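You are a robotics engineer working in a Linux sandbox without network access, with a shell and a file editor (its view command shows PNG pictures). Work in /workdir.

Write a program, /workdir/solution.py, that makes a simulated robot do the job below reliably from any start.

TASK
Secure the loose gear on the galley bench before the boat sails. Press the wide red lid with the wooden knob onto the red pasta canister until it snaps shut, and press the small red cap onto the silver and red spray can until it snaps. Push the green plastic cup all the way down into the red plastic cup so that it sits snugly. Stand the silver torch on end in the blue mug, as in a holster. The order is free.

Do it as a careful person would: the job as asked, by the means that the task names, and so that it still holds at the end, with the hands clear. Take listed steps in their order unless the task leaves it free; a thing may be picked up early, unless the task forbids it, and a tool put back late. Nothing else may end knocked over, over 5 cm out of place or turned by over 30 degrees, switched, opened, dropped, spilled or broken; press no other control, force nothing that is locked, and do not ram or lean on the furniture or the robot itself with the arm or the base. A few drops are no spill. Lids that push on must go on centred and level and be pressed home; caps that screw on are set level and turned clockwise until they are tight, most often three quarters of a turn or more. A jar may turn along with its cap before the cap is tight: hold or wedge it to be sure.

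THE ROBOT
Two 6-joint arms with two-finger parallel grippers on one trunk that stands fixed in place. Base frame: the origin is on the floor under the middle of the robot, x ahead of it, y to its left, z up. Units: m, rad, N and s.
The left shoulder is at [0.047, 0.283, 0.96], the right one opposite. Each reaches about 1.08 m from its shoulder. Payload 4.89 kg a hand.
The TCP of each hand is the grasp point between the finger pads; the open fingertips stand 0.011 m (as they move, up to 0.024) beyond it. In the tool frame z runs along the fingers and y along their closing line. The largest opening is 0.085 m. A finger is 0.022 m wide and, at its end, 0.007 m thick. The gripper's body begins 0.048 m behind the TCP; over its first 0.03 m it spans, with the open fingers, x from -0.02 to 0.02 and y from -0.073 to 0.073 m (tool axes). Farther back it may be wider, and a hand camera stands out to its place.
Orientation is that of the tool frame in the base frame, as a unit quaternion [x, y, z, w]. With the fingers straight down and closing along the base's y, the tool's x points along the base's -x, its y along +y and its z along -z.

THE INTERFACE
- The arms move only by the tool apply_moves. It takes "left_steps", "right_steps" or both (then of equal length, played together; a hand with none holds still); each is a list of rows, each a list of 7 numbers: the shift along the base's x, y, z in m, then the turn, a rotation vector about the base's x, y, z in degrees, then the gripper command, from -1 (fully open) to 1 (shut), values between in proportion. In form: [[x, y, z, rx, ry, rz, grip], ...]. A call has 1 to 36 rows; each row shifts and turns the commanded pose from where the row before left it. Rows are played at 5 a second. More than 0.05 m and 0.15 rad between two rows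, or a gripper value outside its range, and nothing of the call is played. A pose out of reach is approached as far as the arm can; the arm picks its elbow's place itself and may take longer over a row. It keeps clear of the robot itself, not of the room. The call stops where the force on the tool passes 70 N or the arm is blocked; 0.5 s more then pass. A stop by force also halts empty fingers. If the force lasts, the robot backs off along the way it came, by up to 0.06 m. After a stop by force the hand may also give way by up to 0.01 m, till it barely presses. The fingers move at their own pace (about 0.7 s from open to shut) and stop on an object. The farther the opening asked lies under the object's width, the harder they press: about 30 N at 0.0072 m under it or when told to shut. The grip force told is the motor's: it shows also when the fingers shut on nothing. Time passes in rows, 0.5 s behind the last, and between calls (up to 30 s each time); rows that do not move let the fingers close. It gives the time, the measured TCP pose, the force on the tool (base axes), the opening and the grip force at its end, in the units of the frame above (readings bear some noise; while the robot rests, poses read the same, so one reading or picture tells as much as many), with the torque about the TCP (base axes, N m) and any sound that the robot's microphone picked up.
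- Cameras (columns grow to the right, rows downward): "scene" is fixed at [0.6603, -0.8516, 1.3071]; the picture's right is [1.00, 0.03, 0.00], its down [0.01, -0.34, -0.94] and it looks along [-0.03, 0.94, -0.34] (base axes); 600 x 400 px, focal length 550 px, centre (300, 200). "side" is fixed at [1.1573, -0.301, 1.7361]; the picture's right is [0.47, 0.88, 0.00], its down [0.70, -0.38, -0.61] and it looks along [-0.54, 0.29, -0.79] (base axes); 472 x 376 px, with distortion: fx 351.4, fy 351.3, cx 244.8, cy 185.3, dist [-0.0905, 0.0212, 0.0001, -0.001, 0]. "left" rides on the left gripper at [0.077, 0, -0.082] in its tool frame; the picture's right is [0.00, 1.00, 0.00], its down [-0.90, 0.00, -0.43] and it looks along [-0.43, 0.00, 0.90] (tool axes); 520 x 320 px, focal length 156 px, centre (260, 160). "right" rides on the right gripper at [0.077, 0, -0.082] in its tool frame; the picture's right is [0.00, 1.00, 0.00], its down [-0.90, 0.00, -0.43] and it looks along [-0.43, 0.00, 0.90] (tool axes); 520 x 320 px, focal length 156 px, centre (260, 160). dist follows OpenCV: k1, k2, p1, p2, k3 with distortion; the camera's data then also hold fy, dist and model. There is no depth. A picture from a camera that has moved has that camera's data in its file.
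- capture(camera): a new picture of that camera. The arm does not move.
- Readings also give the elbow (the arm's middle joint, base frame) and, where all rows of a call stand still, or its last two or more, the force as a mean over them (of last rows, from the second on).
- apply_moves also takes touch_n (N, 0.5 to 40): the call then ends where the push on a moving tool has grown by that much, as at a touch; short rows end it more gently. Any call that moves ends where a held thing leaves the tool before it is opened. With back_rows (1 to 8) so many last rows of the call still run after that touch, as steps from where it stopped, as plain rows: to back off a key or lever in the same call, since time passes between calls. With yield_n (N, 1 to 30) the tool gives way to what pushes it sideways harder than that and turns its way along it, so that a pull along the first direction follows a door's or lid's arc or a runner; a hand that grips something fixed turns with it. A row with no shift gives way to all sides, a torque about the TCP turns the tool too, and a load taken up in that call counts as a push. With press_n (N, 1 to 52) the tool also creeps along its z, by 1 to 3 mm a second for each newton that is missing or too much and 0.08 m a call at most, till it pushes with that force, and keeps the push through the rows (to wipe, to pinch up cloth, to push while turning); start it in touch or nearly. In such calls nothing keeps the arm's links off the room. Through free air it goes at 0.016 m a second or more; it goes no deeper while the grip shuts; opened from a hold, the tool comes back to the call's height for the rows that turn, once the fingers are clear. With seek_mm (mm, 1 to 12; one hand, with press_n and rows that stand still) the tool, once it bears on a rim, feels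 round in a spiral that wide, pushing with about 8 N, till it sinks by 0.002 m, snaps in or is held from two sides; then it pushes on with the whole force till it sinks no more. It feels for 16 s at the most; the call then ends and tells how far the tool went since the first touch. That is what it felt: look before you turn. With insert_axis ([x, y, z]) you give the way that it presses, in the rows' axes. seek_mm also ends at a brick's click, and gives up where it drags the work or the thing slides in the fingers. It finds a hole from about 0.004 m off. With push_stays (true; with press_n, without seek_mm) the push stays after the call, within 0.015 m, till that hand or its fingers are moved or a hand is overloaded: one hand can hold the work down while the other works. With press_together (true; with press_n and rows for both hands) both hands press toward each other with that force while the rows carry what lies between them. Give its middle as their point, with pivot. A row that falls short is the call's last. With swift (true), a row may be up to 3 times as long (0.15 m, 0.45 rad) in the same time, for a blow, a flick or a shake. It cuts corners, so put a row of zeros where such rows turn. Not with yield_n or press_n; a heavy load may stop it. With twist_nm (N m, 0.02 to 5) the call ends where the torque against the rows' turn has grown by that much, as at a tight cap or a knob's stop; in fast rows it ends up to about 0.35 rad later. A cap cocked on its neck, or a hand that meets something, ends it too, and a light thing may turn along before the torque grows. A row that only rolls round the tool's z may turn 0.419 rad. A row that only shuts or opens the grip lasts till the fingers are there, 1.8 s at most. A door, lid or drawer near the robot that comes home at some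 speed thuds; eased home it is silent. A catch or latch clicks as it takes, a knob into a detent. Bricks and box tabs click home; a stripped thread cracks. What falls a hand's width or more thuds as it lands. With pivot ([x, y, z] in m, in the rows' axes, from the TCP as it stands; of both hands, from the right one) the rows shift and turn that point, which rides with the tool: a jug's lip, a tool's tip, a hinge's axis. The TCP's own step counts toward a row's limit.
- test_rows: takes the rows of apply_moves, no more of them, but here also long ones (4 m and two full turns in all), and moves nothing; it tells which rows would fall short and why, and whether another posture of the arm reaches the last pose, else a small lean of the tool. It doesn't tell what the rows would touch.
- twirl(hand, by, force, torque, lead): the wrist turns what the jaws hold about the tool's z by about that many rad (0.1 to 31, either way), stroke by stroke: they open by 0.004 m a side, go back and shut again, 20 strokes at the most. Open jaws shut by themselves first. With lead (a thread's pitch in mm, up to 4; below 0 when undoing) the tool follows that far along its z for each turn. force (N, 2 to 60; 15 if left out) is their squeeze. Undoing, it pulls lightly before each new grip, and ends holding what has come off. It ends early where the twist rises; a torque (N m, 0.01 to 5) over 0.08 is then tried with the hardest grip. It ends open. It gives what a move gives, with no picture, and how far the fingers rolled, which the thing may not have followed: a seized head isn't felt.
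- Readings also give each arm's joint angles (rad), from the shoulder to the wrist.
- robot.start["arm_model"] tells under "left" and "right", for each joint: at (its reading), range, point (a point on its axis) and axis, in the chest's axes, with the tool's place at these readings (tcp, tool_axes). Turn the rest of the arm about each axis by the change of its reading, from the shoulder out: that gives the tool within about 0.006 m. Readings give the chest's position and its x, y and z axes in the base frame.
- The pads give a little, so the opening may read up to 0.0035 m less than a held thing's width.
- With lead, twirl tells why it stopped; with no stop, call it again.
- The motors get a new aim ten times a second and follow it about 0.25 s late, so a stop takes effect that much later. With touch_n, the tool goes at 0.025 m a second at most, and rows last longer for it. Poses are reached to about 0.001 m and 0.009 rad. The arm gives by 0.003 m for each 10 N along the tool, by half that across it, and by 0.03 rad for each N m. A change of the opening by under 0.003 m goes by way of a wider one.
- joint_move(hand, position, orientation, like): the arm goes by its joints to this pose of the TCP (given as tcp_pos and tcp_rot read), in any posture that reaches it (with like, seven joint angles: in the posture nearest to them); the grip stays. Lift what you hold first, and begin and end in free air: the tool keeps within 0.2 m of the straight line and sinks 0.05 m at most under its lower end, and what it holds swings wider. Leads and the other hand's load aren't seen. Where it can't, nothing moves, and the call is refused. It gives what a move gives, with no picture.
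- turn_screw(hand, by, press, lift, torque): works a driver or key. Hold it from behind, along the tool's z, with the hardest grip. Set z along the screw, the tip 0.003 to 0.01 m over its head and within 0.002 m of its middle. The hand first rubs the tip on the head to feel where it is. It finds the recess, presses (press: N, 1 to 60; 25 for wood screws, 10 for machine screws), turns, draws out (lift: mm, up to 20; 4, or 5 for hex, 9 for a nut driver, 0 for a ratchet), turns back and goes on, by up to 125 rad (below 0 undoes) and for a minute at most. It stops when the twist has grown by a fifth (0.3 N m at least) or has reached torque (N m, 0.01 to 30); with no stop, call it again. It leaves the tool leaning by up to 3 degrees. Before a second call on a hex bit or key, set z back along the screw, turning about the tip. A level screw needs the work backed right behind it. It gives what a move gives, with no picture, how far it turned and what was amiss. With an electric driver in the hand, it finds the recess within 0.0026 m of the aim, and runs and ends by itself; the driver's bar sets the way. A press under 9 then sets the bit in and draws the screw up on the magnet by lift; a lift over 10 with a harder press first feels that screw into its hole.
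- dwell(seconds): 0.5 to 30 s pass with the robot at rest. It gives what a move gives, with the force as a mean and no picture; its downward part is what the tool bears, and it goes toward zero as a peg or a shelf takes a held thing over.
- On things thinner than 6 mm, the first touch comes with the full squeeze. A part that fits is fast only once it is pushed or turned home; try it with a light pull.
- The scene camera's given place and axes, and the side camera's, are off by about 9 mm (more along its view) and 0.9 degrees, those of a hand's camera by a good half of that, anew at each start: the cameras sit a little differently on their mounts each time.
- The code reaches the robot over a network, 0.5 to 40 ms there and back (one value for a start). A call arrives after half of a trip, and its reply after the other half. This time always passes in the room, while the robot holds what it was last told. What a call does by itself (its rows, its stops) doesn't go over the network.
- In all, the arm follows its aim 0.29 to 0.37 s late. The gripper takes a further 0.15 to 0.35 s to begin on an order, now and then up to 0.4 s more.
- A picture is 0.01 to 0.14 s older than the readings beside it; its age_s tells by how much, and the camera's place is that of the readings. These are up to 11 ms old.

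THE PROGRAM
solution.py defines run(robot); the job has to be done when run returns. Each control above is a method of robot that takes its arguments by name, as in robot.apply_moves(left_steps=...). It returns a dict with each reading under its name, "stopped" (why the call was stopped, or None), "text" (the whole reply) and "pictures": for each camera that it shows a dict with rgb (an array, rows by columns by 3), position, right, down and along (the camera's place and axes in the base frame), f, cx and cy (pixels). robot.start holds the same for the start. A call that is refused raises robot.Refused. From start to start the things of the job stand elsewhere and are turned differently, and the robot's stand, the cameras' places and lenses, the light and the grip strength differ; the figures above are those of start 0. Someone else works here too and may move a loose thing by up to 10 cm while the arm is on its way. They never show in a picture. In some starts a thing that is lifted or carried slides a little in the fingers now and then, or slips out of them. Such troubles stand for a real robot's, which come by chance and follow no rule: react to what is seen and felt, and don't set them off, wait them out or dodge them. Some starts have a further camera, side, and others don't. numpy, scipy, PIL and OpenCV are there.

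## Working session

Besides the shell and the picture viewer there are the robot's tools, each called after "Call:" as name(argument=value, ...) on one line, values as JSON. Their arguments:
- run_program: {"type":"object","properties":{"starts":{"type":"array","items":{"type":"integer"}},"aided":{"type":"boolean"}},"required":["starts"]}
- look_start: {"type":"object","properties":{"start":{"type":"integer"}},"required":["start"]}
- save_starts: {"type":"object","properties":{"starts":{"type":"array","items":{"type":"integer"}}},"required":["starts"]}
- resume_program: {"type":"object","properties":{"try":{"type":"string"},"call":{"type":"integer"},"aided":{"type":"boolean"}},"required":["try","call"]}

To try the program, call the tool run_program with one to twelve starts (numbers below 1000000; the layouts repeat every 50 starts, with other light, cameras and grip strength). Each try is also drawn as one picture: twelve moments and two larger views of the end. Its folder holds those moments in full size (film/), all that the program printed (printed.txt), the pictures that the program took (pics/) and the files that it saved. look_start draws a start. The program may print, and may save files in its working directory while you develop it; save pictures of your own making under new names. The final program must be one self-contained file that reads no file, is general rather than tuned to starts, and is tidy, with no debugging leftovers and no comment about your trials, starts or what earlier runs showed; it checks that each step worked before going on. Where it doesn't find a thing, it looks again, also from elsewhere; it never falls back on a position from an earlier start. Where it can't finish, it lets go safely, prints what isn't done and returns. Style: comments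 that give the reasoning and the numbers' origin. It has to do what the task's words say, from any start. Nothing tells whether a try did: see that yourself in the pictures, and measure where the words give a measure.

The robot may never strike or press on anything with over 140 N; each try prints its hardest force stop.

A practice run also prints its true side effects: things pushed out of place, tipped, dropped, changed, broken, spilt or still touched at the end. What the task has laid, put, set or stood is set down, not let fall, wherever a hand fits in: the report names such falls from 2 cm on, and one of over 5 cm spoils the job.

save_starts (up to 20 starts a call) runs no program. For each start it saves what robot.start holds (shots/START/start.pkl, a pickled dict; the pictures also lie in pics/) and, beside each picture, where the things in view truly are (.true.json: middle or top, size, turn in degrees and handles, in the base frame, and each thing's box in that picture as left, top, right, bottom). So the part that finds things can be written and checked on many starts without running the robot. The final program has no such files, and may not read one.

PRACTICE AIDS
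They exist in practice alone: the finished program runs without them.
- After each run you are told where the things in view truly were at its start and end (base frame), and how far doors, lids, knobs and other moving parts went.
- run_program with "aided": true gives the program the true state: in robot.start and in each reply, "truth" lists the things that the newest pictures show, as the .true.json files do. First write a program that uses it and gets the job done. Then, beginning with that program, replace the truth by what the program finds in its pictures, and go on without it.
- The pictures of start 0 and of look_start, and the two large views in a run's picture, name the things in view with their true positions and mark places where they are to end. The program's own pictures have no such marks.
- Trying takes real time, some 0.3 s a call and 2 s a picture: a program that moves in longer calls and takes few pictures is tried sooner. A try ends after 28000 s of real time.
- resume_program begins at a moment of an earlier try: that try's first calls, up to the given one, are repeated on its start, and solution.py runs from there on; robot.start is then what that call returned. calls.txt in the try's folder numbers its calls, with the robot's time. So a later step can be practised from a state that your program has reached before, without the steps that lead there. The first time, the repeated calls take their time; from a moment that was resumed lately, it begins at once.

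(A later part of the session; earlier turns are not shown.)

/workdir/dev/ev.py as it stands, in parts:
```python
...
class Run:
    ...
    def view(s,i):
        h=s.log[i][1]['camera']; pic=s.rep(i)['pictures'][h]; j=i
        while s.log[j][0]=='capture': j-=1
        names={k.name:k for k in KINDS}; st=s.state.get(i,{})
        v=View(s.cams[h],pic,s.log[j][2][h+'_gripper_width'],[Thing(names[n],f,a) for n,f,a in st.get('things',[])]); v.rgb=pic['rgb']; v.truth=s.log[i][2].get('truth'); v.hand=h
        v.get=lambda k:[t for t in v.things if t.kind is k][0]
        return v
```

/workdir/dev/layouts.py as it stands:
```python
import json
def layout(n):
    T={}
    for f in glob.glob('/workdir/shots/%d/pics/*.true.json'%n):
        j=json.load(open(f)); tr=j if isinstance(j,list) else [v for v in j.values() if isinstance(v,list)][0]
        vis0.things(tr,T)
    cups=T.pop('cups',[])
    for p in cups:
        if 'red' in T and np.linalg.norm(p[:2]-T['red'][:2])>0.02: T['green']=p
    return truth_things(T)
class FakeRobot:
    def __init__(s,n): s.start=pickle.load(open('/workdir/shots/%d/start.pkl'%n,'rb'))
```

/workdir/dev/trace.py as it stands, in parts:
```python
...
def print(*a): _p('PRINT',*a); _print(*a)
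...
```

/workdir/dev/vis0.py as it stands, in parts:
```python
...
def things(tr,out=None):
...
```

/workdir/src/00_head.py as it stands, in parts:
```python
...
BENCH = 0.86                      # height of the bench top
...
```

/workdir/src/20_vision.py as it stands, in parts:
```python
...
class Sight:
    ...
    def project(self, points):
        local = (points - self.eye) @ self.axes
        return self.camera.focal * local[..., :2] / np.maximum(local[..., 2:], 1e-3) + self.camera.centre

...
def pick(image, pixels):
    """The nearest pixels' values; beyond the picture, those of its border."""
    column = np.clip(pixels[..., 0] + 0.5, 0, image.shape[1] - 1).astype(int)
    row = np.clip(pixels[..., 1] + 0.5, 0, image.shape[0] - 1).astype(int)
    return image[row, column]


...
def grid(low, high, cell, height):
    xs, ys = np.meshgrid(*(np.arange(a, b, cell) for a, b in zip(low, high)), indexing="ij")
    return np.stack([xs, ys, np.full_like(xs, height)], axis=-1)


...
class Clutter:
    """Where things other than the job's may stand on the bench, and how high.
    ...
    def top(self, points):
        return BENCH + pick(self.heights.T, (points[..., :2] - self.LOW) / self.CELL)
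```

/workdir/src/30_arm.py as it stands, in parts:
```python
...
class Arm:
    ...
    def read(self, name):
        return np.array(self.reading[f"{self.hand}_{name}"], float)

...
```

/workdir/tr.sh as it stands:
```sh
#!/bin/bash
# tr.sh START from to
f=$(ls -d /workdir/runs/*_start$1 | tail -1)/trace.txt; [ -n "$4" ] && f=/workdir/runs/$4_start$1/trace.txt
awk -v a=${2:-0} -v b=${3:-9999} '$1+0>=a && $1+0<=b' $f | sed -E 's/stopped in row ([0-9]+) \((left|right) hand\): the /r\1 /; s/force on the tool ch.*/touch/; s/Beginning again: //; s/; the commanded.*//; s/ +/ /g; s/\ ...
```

View /workdir/v/c.png

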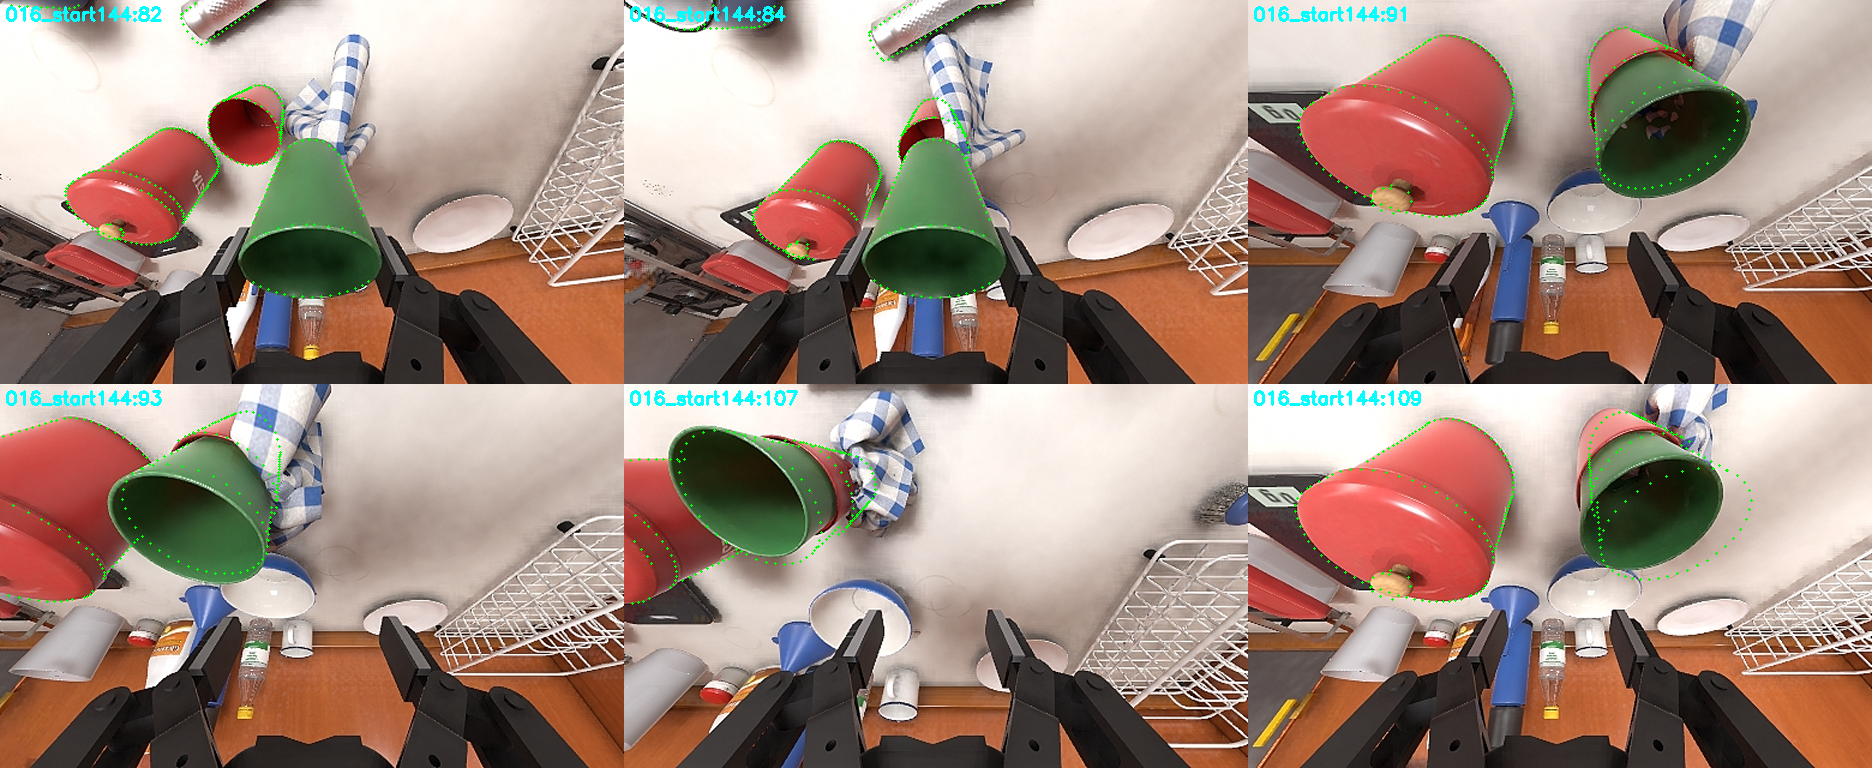

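View /workdir/runs/016_start144/film.png

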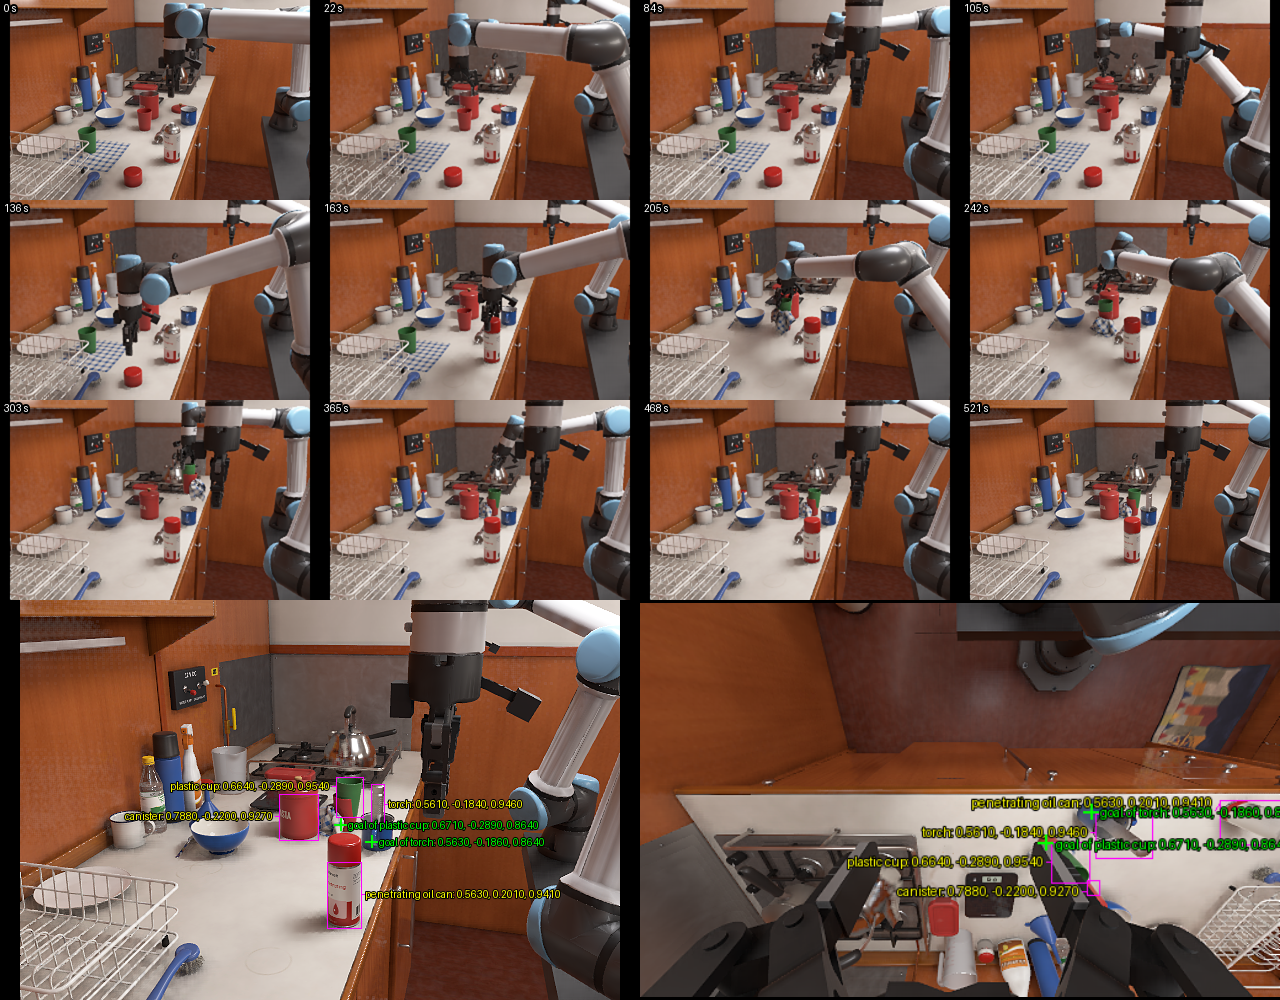

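```bash
cd /workdir && cp runs/027_start144/solution.py solution.py && sed -i 's/if -F@ray>36 or/if -F@ray>55 or/; s/for i in range(28):/for i in range(40):/; s/do_pin(R,p,S,30)/do_pin(R,p,S,45)/; s/if i%4==3: shot/if i%6==5: shot/' solution.py && tail -15 solution.py | head -8
```

```text
    robot=Shim(robot); L,R=Arm(robot,'left'),Arm(robot,'right'); L.grip=1.0
    n,S=(144,S144) if L.tcp[1]>.2 else (107,S107)
    CL[0]=clutter_of(n); cup=S[0]; L.hold(cup)
    p=best_pin(R,L,S,.1,[250,260])
    do_pin(R,p,S,45)
    shot(robot,'left','pinned')
    P=R.tcp+R.tool[:,2]*.024; P[2]=BENCH; h=level(np.radians(80)); ray=np.sin(.5)*h+np.cos(.5)*UP
    L.send([[0,0,.008,0,0,0]]*4)
```

Call:
resume_program(try="014_start107", call=82)

```text
start 107: the program ran to its end; ended at 273 s after 50 calls; force stops 0; side effects: dish cloth is still touched; beaker was not pressed home; picture: runs/029_start107/film.png
truly, at the start (base frame, m): canister middle [0.812, -0.264, 0.927], turned 96.0 degrees; penetrating oil can middle [0.552, 0.179, 0.941], turned -129.0 degrees; plastic cup middle [0.907, 0.169, 0.911], turned -100.0 degrees; spare beaker top [0.701, -0.112, 0.864], turned 137.0 degrees; torch middle [0.496, 0.014, 0.882], turned -104.0 degrees; mug blue top [0.526, -0.232, 0.864], turned 176.0 degrees; lid middle [0.61, 0.33, 0.883], turned -90.0 degrees; enamel mug middle [0.511, -0.231, 0.9], turned 176.0 degrees; plastic cup middle [0.701, -0.112, 0.91], turned 137.0 degrees; dish brush middle [0.735, 0.47, 0.88], turned -88.0 degrees
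truly, at the end (base frame, m): canister middle [0.812, -0.264, 0.927], turned 96.0 degrees; penetrating oil can middle [0.552, 0.179, 0.941], turned -129.0 degrees; plastic cup middle [0.926, 0.171, 0.895], turned -59.0 degrees; spare beaker top [0.701, -0.112, 0.864], turned 137.0 degrees; torch middle [0.496, 0.014, 0.882], turned -104.0 degrees; mug blue top [0.526, -0.232, 0.864], turned 176.0 degrees; dish cloth middle [0.862, 0.138, 0.87]; cereal bowl middle [0.9, -0.11, 0.894], turned -90.0 degrees; teaspoon middle [0.995, -0.1, 0.867], turned -85.0 degrees; side plate middle [1.087, 0.19, 0.87], turned -90.0 degrees; plastic cup middle [0.701, -0.112, 0.91], turned 137.0 degrees; enamel mug middle [1.14, -0.085, 0.9], turned -170.0 degrees; dish rack middle [0.985, 0.465, 0.923], turned 0.0 degrees; dish brush middle [0.735, 0.47, 0.88], turned -88.0 degrees; lid middle [0.552, 0.179, 1.013], turned -110.0 degrees; lid middle [0.812, -0.264, 1.004], turned -70.0 degrees
truly, parts that move: top drawer unit drawer slides from 0 (shut) to 475 (open) mm: 0 at the start, 0 to 0 on the way, 0 at the end
best (array([0.871, 0.073, 0.886, 0.698, 0.524]), np.float64(3.201839634960531), 250)
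[[ 0.381 -0.551  1.259  0.004 -0.002]
 [ 0.381 -0.551  1.259  0.004 -0.002]
 [ 0.871  0.073  1.123  0.698  0.524]
 [ 0.871  0.073  0.936  0.698  0.524]]
pin True [0.    0.    0.002]
[-5.6 -2.7 39.4] [-0.     0.     0.001]
None [0.008 0.041 0.074] [0.079 0.471 0.878] [0.083 0.472 0.878]
0 -1 -0 1 0 1 0 1 1 2 2 1 4 5 7 9 12 15 18 20 21 21 21 24 22 22 23 26 29 30 32 32 -0 0.0276 [0.5, -0.2, 3.2] stopped in row 5 (left hand): the held thing left the tool; the commanded pose is now the measured one
```

View /workdir/runs/029_start107/m.png

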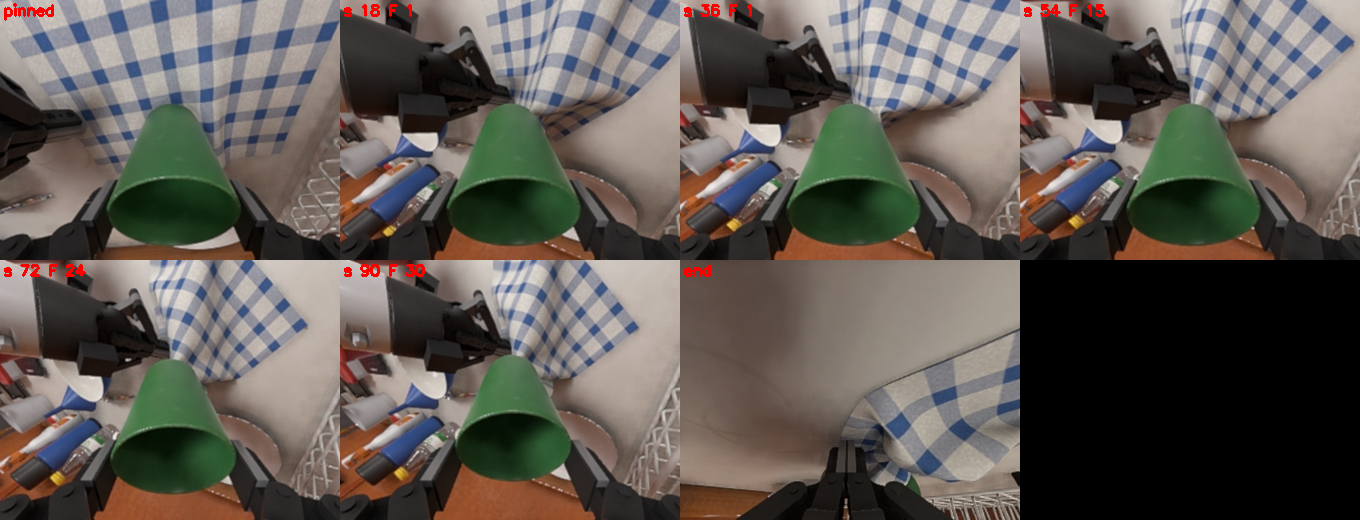

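```bash
cd /workdir && cat > solution.py <<'E'
def run(robot):
    r=robot.dwell(seconds=1.0)
    for c in ('left','scene'):
        print([t for t in robot.capture(camera=c).get('truth') if 'cup' in t['name'] or 'cloth' in t['name'] or 'beaker' in t['name']])
E
```

```text
(no output)
```

Call:
resume_program(try="016_start144", call=93, aided=true)

```text
start 144: the program ran to its end; ended at 216 s after 3 calls; force stops 0; side effects: none; picture: runs/030_start144/film.png
truly, at the start (base frame, m): canister middle [0.789, -0.22, 0.927], turned 144.0 degrees; penetrating oil can middle [0.563, 0.201, 0.941], turned 150.0 degrees; plastic cup middle [0.916, 0.229, 0.911], turned -151.0 degrees; spare beaker top [0.761, -0.053, 0.864], turned -178.0 degrees; torch middle [0.653, 0.003, 0.882], turned 92.0 degrees; mug blue top [0.563, -0.186, 0.864], turned 93.0 degrees; enamel mug middle [0.562, -0.171, 0.9], turned 93.0 degrees; lid middle [0.66, 0.38, 0.883], turned -90.0 degrees; plastic cup middle [0.761, -0.053, 0.91], turned -178.0 degrees; lid middle [0.64, -0.36, 0.882], turned -90.0 degrees; dish cloth middle [0.89, 0.231, 0.862]
truly, at the end (base frame, m): canister middle [0.789, -0.22, 0.927], turned 144.0 degrees; penetrating oil can middle [0.563, 0.201, 0.941], turned 150.0 degrees; plastic cup middle [0.763, -0.06, 0.955], turned -177.0 degrees; spare beaker top [0.763, -0.059, 0.864], turned 179.0 degrees; torch middle [0.653, 0.003, 0.882], turned 92.0 degrees; mug blue top [0.563, -0.186, 0.864], turned 93.0 degrees; dish cloth middle [0.777, -0.013, 0.903]; plastic cup middle [0.763, -0.059, 0.91], turned 179.0 degrees; cereal bowl middle [0.95, -0.06, 0.894], turned -90.0 degrees; lid middle [0.789, -0.22, 1.003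], turned -80.0 degrees; lid middle [0.563, 0.201, 1.013], turned -110.0 degrees; teaspoon middle [1.045, -0.05, 0.867], turned -85.0 degrees; enamel mug middle [0.562, -0.171, 0.9], turned 93.0 degrees; funnel middle [1.065, -0.23, 0.922], turned -90.0 degrees; lid middle [1.19, -0.135, 1.07], turned -90.0 degrees; water bottle middle [1.19, -0.135, 0.966], turned -90.0 degrees
truly, parts that move: top drawer unit drawer slides from 0 (shut) to 475 (open) mm: 0 at the start, 0 to 0 on the way, 0 at the end
[{'name': 'plastic cup', 'centre': [0.763, -0.06, 0.955], 'size': [0.074, 0.072, 0.1], 'yaw': -177.0, 'tilt': 0, 'foot_top_z': [0.905, 1.005]}, {'name': 'spare beaker', 'top': [0.763, -0.059, 0.864], 'size': [0.039, 0.039], 'yaw': 179.0}, {'name': 'dish cloth', 'centre': [0.777, -0.013, 0.903], 'corners': [[0.842, -0.039, 0.892], [0.77, 0.055, 0.861], [0.713, 0.016, 0.868], [0.815, -0.055, 0.883]], 'top_z': 0.958}, {'name': 'plastic cup', 'centre': [0.763, -0.059, 0.91], 'size': [0.074, 0.072, 0.1], 'yaw': 179.0, 'tilt': 0, 'foot_top_z': [0.86, 0.96]}]
[{'name': 'plastic cup', 'centre': [0.763, -0.06, 0.955], 'size': [0.074, 0.072, 0.1], 'yaw': -177.0, 'tilt': 0, 'foot_top_z': [0.905, 1.005]}, {'name': 'spare beaker', 'top': [0.763, -0.059, 0.864], 'size': [0.039, 0.039], 'yaw': 179.0}, {'name': 'dish cloth', 'centre': [0.777, -0.013, 0.903], 'corners': [[0.842, -0.039, 0.892], [0.77, 0.055, 0.861], [0.713, 0.016, 0.868], [0.815, -0.055, 0.883]], 'top_z': 0.958}, {'name': 'plastic cup', 'centre': [0.763, -0.059, 0.91], 'size': [0.074, 0.072, 0.1], 'yaw': 179.0, 'tilt': 0, 'foot_top_z': [0.86, 0.96]}]
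```

Call:
resume_program(try="016_start144", call=109, aided=true)

```text
start 144: the program ran to its end; ended at 243 s after 3 calls; force stops 0; side effects: spare beaker was pushed out of place; picture: runs/031_start144/film.png
truly, at the start (base frame, m): canister middle [0.789, -0.22, 0.927], turned 144.0 degrees; penetrating oil can middle [0.563, 0.201, 0.941], turned 150.0 degrees; plastic cup middle [0.916, 0.229, 0.911], turned -151.0 degrees; spare beaker top [0.761, -0.053, 0.864], turned -178.0 degrees; torch middle [0.653, 0.003, 0.882], turned 92.0 degrees; mug blue top [0.563, -0.186, 0.864], turned 93.0 degrees; enamel mug middle [0.562, -0.171, 0.9], turned 93.0 degrees; lid middle [0.66, 0.38, 0.883], turned -90.0 degrees; plastic cup middle [0.761, -0.053, 0.91], turned -178.0 degrees; lid middle [0.64, -0.36, 0.882], turned -90.0 degrees; dish cloth middle [0.89, 0.231, 0.862]
truly, at the end (base frame, m): canister middle [0.789, -0.22, 0.927], turned 144.0 degrees; penetrating oil can middle [0.563, 0.201, 0.941], turned 150.0 degrees; plastic cup middle [0.775, -0.003, 0.955], turned 170.0 degrees; spare beaker top [0.775, -0.002, 0.864], turned 166.0 degrees; torch middle [0.653, 0.003, 0.882], turned 92.0 degrees; mug blue top [0.563, -0.186, 0.864], turned 93.0 degrees; lid middle [0.789, -0.22, 1.003], turned -80.0 degrees; plastic cup middle [0.775, -0.002, 0.91], turned 166.0 degrees; dish cloth middle [0.799, 0.034, 0.897]; cereal bowl middle [0.95, -0.06, 0.894], turned -90.0 degrees; enamel mug middle [0.562, -0.171, 0.9], turned 93.0 degrees; teaspoon middle [1.045, -0.05, 0.867], turned -85.0 degrees; funnel middle [1.065, -0.23, 0.922], turned -90.0 degrees; kitchen scale middle [0.89, -0.445, 0.869], turned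 -90.0 degrees; lid middle [0.563, 0.201, 1.013], turned -110.0 degrees; lid middle [1.19, -0.135, 1.07], turned -90.0 degrees
[{'name': 'plastic cup', 'centre': [0.775, -0.003, 0.955], 'size': [0.074, 0.072, 0.1], 'yaw': 170.0, 'tilt': 0, 'foot_top_z': [0.905, 1.005]}, {'name': 'spare beaker', 'top': [0.775, -0.002, 0.864], 'size': [0.039, 0.039], 'yaw': 166.0}, {'name': 'plastic cup', 'centre': [0.775, -0.002, 0.91], 'size': [0.074, 0.072, 0.1], 'yaw': 166.0, 'tilt': 0, 'foot_top_z': [0.86, 0.96]}, {'name': 'dish cloth', 'centre': [0.799, 0.034, 0.897], 'corners': [[0.85, -0.002, 0.882], [0.807, 0.102, 0.864], [0.745, 0.077, 0.863], [0.822, -0.018, 0.879]], 'top_z': 0.952}]
[{'name': 'plastic cup', 'centre': [0.775, -0.003, 0.955], 'size': [0.074, 0.072, 0.1], 'yaw': 170.0, 'tilt': 0, 'foot_top_z': [0.905, 1.005]}, {'name': 'spare beaker', 'top': [0.775, -0.002, 0.864], 'size': [0.039, 0.039], 'yaw': 166.0}, {'name': 'plastic cup', 'centre': [0.775, -0.002, 0.91], 'size': [0.074, 0.072, 0.1], 'yaw': 166.0, 'tilt': 0, 'foot_top_z': [0.86, 0.96]}, {'name': 'dish cloth', 'centre': [0.799, 0.034, 0.897], 'corners': [[0.85, -0.002, 0.882], [0.807, 0.102, 0.864], [0.745, 0.077, 0.863], [0.822, -0.018, 0.879]], 'top_z': 0.952}]
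```

```bash
cd /workdir && cat /tmp/t3.py; for s in 107:014 112:016 120:016 121:016 124:016 135:016 144:016; do echo == $s; ./tr.sh ${s%:*} 0 999 ${s#*:} | grep -E " load |left the tool|thud|slipped" | sed -E 's/ at \[[^]]*\]//; s/held \[[^]]*\] //' | awk '/load/{ if ($(NF-2)<0.8) print; next} {print}' | cut -c1-125 | head -14; done
```

```text
exec(open('/workdir/dev/ev.py').read()); exec(open('/workdir/dev/layouts.py').read())
class NoClutter:
    def top(s,p): return np.where((p[...,0]<0.61)|(p[...,0]>0.93),BENCH+0.01,BENCH)
for n in range(50):
    T=layout(n); g=Galley(FakeRobot(n)); g.clutter=NoClutter(); g.things={t.kind:t for t in T.values()}; line='%2d '%n; t0=time.time()
    for job in JOBS:
        if job.kind not in g.things or job.target not in g.things: line+='| missing '; continue
        out=[]
        def take(job,arm,pose):
            th=g.things.pop(job.kind); arm.held=in_tool(th,pose); g.p0=raised(pose,.025); out.append('%s %d %d'%(arm.hand[0],*np.degrees(pose[3:])))
        def set_down(job,arm,goal):
            w=g.best_placing(job,arm,goal); q=placings(arm.held,goal)[w]; c=g.placing_costs(job,arm,arm.held,goal)[w]
            r=route(arm.hand,g.p0,raised(q,g.headroom(job,goal)),lambda p:strain(arm.hand,p,job.width,g.things.values(),None,arm.held))
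            out.append('> %d %d %.1f %s'%(*np.degrees(q[3:]),c,'NOROUTE' if r is None else len(r))); arm.held=None; g.things[job.kind]=goal
        g.take=take; g.set_down=set_down
        try: g.fetch(job); set_down(job,g.holder,g.seat(job))
        except Trouble as e: out.append('TROUBLE')
        if job.kind is TORCH or len(out)>2 or 'NOROUTE' in str(out) or 'TROUBLE' in out: line+='| %s '%job.kind.name[:5]+' '.join(out)
    print(line,'%.0fs'%(time.time()-t0),flush=True)
== 107:014
124 258.8 load green cup err [-0.6 -0 -0.3] tilt 7.5/9 seen [0 0 0] 0.0 sup 0.58 w 0.0733
180 355.5 load torch err [4.1 0.9 1 ] tilt 90.9/0 seen [0 -0 -0] -0.0 sup 0.79 w 0.0294
== 112:016
 59 147.5 move left None z 1.0883 F [-1.1, 0.8, -0.2] w 0.0002 r14 held thing left the tool; thud
 59 147.5 PRINT the left arm was stopped: r14 held thing left the tool
 81 191.4 move left None z 1.0724 F [-0.3, 0.2, -0.2] w 0.0001 r8 held thing left the tool; 
 81 191.4 PRINT the left arm was stopped: r8 held thing left the tool
== 120:016
148 321.6 load torch err [0.9 5.1 -0.9] tilt 5.1/93 seen [3.1 -0.5 -2.3] -0.0 sup 0.46 w 0.0294
151 326.3 load torch err [-0.1 9 58.6] tilt 1.9/98 seen [0 0 -0] -0.0 sup 0.52 w 0.0288
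153 329.9 move left None z 1.1875 F [-0.1, 0.0, -1.2] w 0.0288 None thud
191 419.2 move left None z 1.1876 F [1.0, 0.4, -0.8] w 0.0 r9 held thing left the tool; thud
191 419.2 PRINT the left arm was stopped: r9 held thing left the tool
== 121:016
139 326.3 move left None z 1.0911 F [1.1, 0.0, -1.4] w 0.0001 r13 held thing left the tool; thud
139 326.3 PRINT the left arm was stopped: r13 held thing left the tool
== 124:016
282 724.4 load torch err [-1.1 1.2 -3.3] tilt 93.4/1 seen [-1.4 -0.6 0.2] 0.8 sup 0.76 w 0.0295
295 746.4 load torch err [-0.1 1.5 -5.9] tilt 94.1/0 seen [-0 -0 0] 0.0 sup 0.68 w 0.0296
297 750.5 move right None z 1.0739 F [0.6, -0.3, 0.6] w 0.0 r8 held thing left the tool; 
297 750.5 PRINT the right arm was stopped: r8 held thing left the tool
== 135:016
 34 109.6 move right None z 0.9353 F [0.1, -0.6, -0.2] w 0.0003 r1 held thing left the tool; 
 34 109.6 PRINT the right arm was stopped: r1 held thing left the tool
 56 151.7 move right None z 0.9345 F [-0.3, -0.6, 0.2] w 0.0 r1 held thing left the tool; 
 56 151.7 PRINT the right arm was stopped: r1 held thing left the tool
158 341.9 load torch err [-0.8 -0 -2.5] tilt 93.6/1 seen [-0.3 0.3 -0.5] -0.2 sup 0.77 w 0.0298
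== 144:016
122 269.4 load green cup err [-0.4 -1 1.7] tilt 0.0/0 seen [-0 0 -0] -0.0 sup 0.73 w 0.0733
155 347.8 load green cup err [0.4 -0.1 -0.6] tilt 3.6/3 seen [0 -0 0] -0.0 sup 0.75 w 0.0723
```

```bash
cd /workdir && cat > /tmp/c2.py <<'E'
exec(open('/workdir/dev/ev.py').read())
ims=[]
for d in ['016_start112','016_start124','016_start144']:
    R=Run(d); calls=sorted(R.state)
    views=[R.view(c) for c in calls[:10]]; things=R.view(calls[10]).things
    for v in views: v.things=things
    C=Clutter(views,things); G=grid((.65,.05),(1.15,.6),.001,BENCH)
    for z,v in ((0,views[1]),):
        im=pick(v.rgb,v.project(G))[...,::-1].copy(); top=C.top(G)-BENCH
        im[top>0.05]=im[top>.05]*.6+np.array([0,0,100])
        g=things[0].foot; cv2.circle(im,(int((g[1]-.05)*1000),int((g[0]-.65)*1000)),36,(0,255,0),1)
        sh={'112':(.1,.05),'124':(0,0),'144':(.05,.05)}[d[-3:]]
        cv2.rectangle(im,(int((.275+sh[1]-.05)*1000),int((.815+sh[0]-.65)*1000)),(549,499),(255,255,0),1)
        ims.append(im[::-1,::-1])
cv2.imwrite('/workdir/v/c.png',np.hstack(ims))
E
python3 /tmp/c2.py; grep -h -o '"name": "dish rack"[^}]*' shots/*/pics/*.true.json | head -2
```

```text
(no output)
```

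View /workdir/v/c.png

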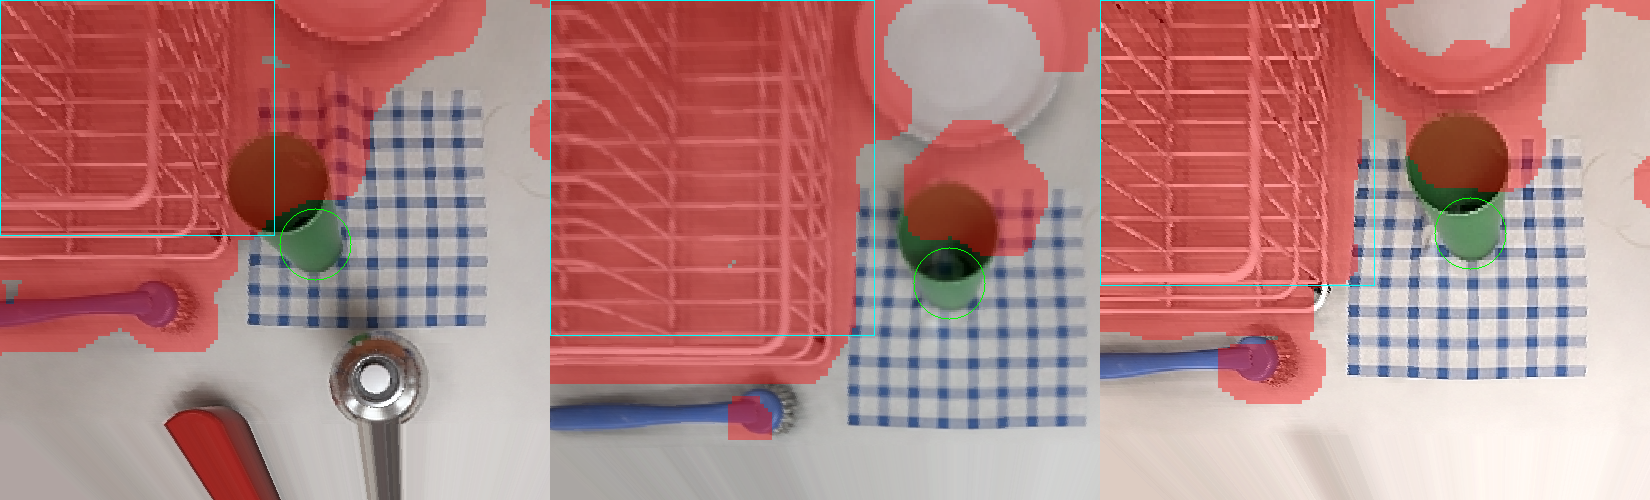

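```bash
cd /workdir && ./tr.sh 124 23 56 016 | cut -c1-150; echo; ./tr.sh 120 108 140 016 | cut -c1-150
```

```text
 25 92.7 confirm lid at [590 -410 882] err [0.2 0.5 -0.5] tilt 0.0/0 n 151 sup 0.97
 27 96.1 confirm lid at [590 -410 882] err [0.2 0.5 -0.5] tilt 0.0/0 n 135 sup 0.82
 29 98.3 confirm lid at [590 -410 882] err [0.1 0.5 -0.5] tilt 0.0/0 n 124 sup 0.69
 32 101.7 load lid at [590 -410 882] err [0.1 0.5 -0.5] tilt 0.1/0 held [0.7 -0 50.4] seen [0.4 0.4 -2 ] -0.2 sup 0.97 w 0.0208
 35 107.8 load lid at [791 -115 1056] err [0.2 0.3 -0.1] tilt 0.1/0 held [0.7 -0 50.4] seen [-0.1 0.4 -2.2] -0.2 sup 0.97 w 0.0208
 35 107.8 confirm canister at [733 -219 928] err [0 0.6 0.5] tilt 0.0/0 n 231 sup 0.93
 37 110.6 load lid at [734 -219 1043] err [-0.4 -0 -0.2] tilt 0.2/0 held [0.7 -0 50.4] seen [0.3 0.2 -2 ] -0.2 sup 0.94 w 0.0208
 37 110.6 confirm canister at [733 -219 928] err [0.1 0.6 0.5] tilt 0.0/0 n 105 sup 1.00
 42 120.3 move right 15 z 1.0315 F [-1.5, -1.3, 12.2] w 0.0208 None snap
 42 120.3 letgo [733.6 -219.6 1031.5] [10 0.2] foot-goal [0 -0.5 -0.4] f 32.9
 48 130.1 best_of lid at [733 -219 1005] err [-0.2 0.6 1.8] tilt 0.1/0 [-0 0 1] 0.78
 48 130.1 covering 0.90
 48 130.1 inspect True [-0.2 0.1 1.8]
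 48 130.1 TAKE cap left [610.7 329.6 886 ] [0 0]
 52 141.8 confirm cap at [611 329 883] err [0.6 -0.6 0 ] tilt 0.0/0 n 94 sup 0.96
 54 145.2 confirm cap at [611 330 883] err [0.9 -0.5 0 ] tilt 0.0/0 n 96 sup 0.99
 56 148.5 confirm cap at [611 329 883] err [0.7 -0.6 0 ] tilt 0.0/0 n 94 sup 1.00

108 248.4 confirm torch at [641 213 879] err [2.6 -0.5 -3 ] tilt 93.4/0 n 146 sup 0.84
110 251.7 confirm torch at [641 214 879] err [2.8 -0.5 -3 ] tilt 93.4/0 n 128 sup 0.83
113 254.9 load torch at [641 213 884] err [3 -0.8 1.5] tilt 89.8/0 held [79.5 0.7 83.4] seen [-0 -0 -0] 0.0 sup 0.94 w 0.0302
116 262.2 load torch at [651 -50 1062] err [-2.1 3.4 2.1] tilt 1.9/90 held [78.8 0.4 84.5] seen [0 0 -0] 0.0 sup 0.94 w 0.0302
116 262.2 confirm blue mug at [592 -149 899] err [-0.6 2 35 ] tilt 0.0/None n 165 sup 0.80
118 265.0 load torch at [592 -148 1045] err [-1.2 2.9 2.1] tilt 0.3/87 held [78.8 0.4 84.5] seen [1.6 -0 -0.4] -1.6 sup 0.94 w 0.0302
118 265.0 confirm blue mug at [592 -149 899] err [-1 1.5 35 ] tilt 0.0/None n 112 sup 0.86
121 273.3 move left 4 z 0.9846 F [0.4, -0.6, 0.6] w 0.0294 r20 touch
122 274.5 move left 2.5 z 0.9847 F [0.1, -0.4, 0.6] w 0.0294 r4 touch
122 274.5 letgo [591.7 -149.5 984.7] [-49.9 42.7] foot-goal [-0.6 0.6 5.2] f 43.7
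128 285.3 best_of torch at [589 -139 945] err [1.6 5.5 -0.6] tilt 5.3/93 [0 -0.1 1 ] 0.51
128 285.3 covering 1.00
128 285.3 inspect False [-4 17.7 -1.3]
135 298.2 best_of torch at [589 -140 945] err [1.8 5.2 -0.9] tilt 5.1/93 [0 -0.1 1 ] 0.49
135 298.2 covering 1.00
135 298.2 inspect False [-3.8 17 -1.5]
138 302.6 TAKE torch left [588.3 -139.6 971.1] [-75.7 37.5]
```

```bash
cd /workdir && grep -H "too early" runs/016*/trace.txt | cut -c1-120 | head; ./tr.sh 124 101 200 016 | grep -vE "confirm|covering" | cut -c1-130 | head -40
```

```text
101 223.1 best_of green cup at [734 -51 958] err [16 -4.4 -10.3] tilt 2.7/0 [-0 0 1] 0.28
101 223.1 inspect False False
111 248.5 best_of red cup at [718 -45 910] err [0.4 -0.1 0 ] tilt 0.0/0 [0 0 1] 0.37
111 248.5 best_of red cup at [712 -41 892] err [-6.2 3.8 -17.6] tilt 85.4/0 [0.9 -0.4 0.1] 0.10
111 248.5 best_of red cup at [719 -36 910] err [1.4 8.7 -0 ] tilt nan/0 [0 0 -1] 0.17
133 311.2 best_of red cup at [719 -44 910] err [1 1 0] tilt 0.0/0 [0 0 1] 0.32
133 311.2 best_of red cup at [875 -571 892] err [156.8 -526.4 -17.6] tilt 85.4/0 [-1 0.2 0.1] 0.12
133 311.2 best_of red cup at [418 -315 910] err [-300.3 -269.6 -0 ] tilt 180.0/0 [0 0 -1] 0.17
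133 311.2 PRINT the red cup is not to be seen.
158 382.5 best_of red cup at [719 -43 910] err [1.5 2.1 0 ] tilt 0.0/0 [0 0 1] 0.35
158 382.5 best_of red cup at [719 -41 892] err [1.4 4.1 -17.6] tilt 85.4/0 [0.2 1 0.1] 0.16
158 382.5 best_of red cup at [722 -35 910] err [4.4 9.9 -0 ] tilt 180.0/0 [0 0 -1] 0.22
158 382.5 PRINT the red cup is not to be seen.
183 457.8 best_of red cup at [719 -44 910] err [1.5 0.8 -0 ] tilt 0.0/0 [0 0 1] 0.30
183 457.8 best_of red cup at [447 -535 892] err [-270.9 -489.7 -17.6] tilt 85.4/0 [-0.1 -1 0.1] 0.15
183 457.8 best_of red cup at [418 27 910] err [-299.5 71.8 -0 ] tilt 180.0/0 [0 0 -1] 0.15
183 457.8 PRINT the red cup is not to be seen.
```

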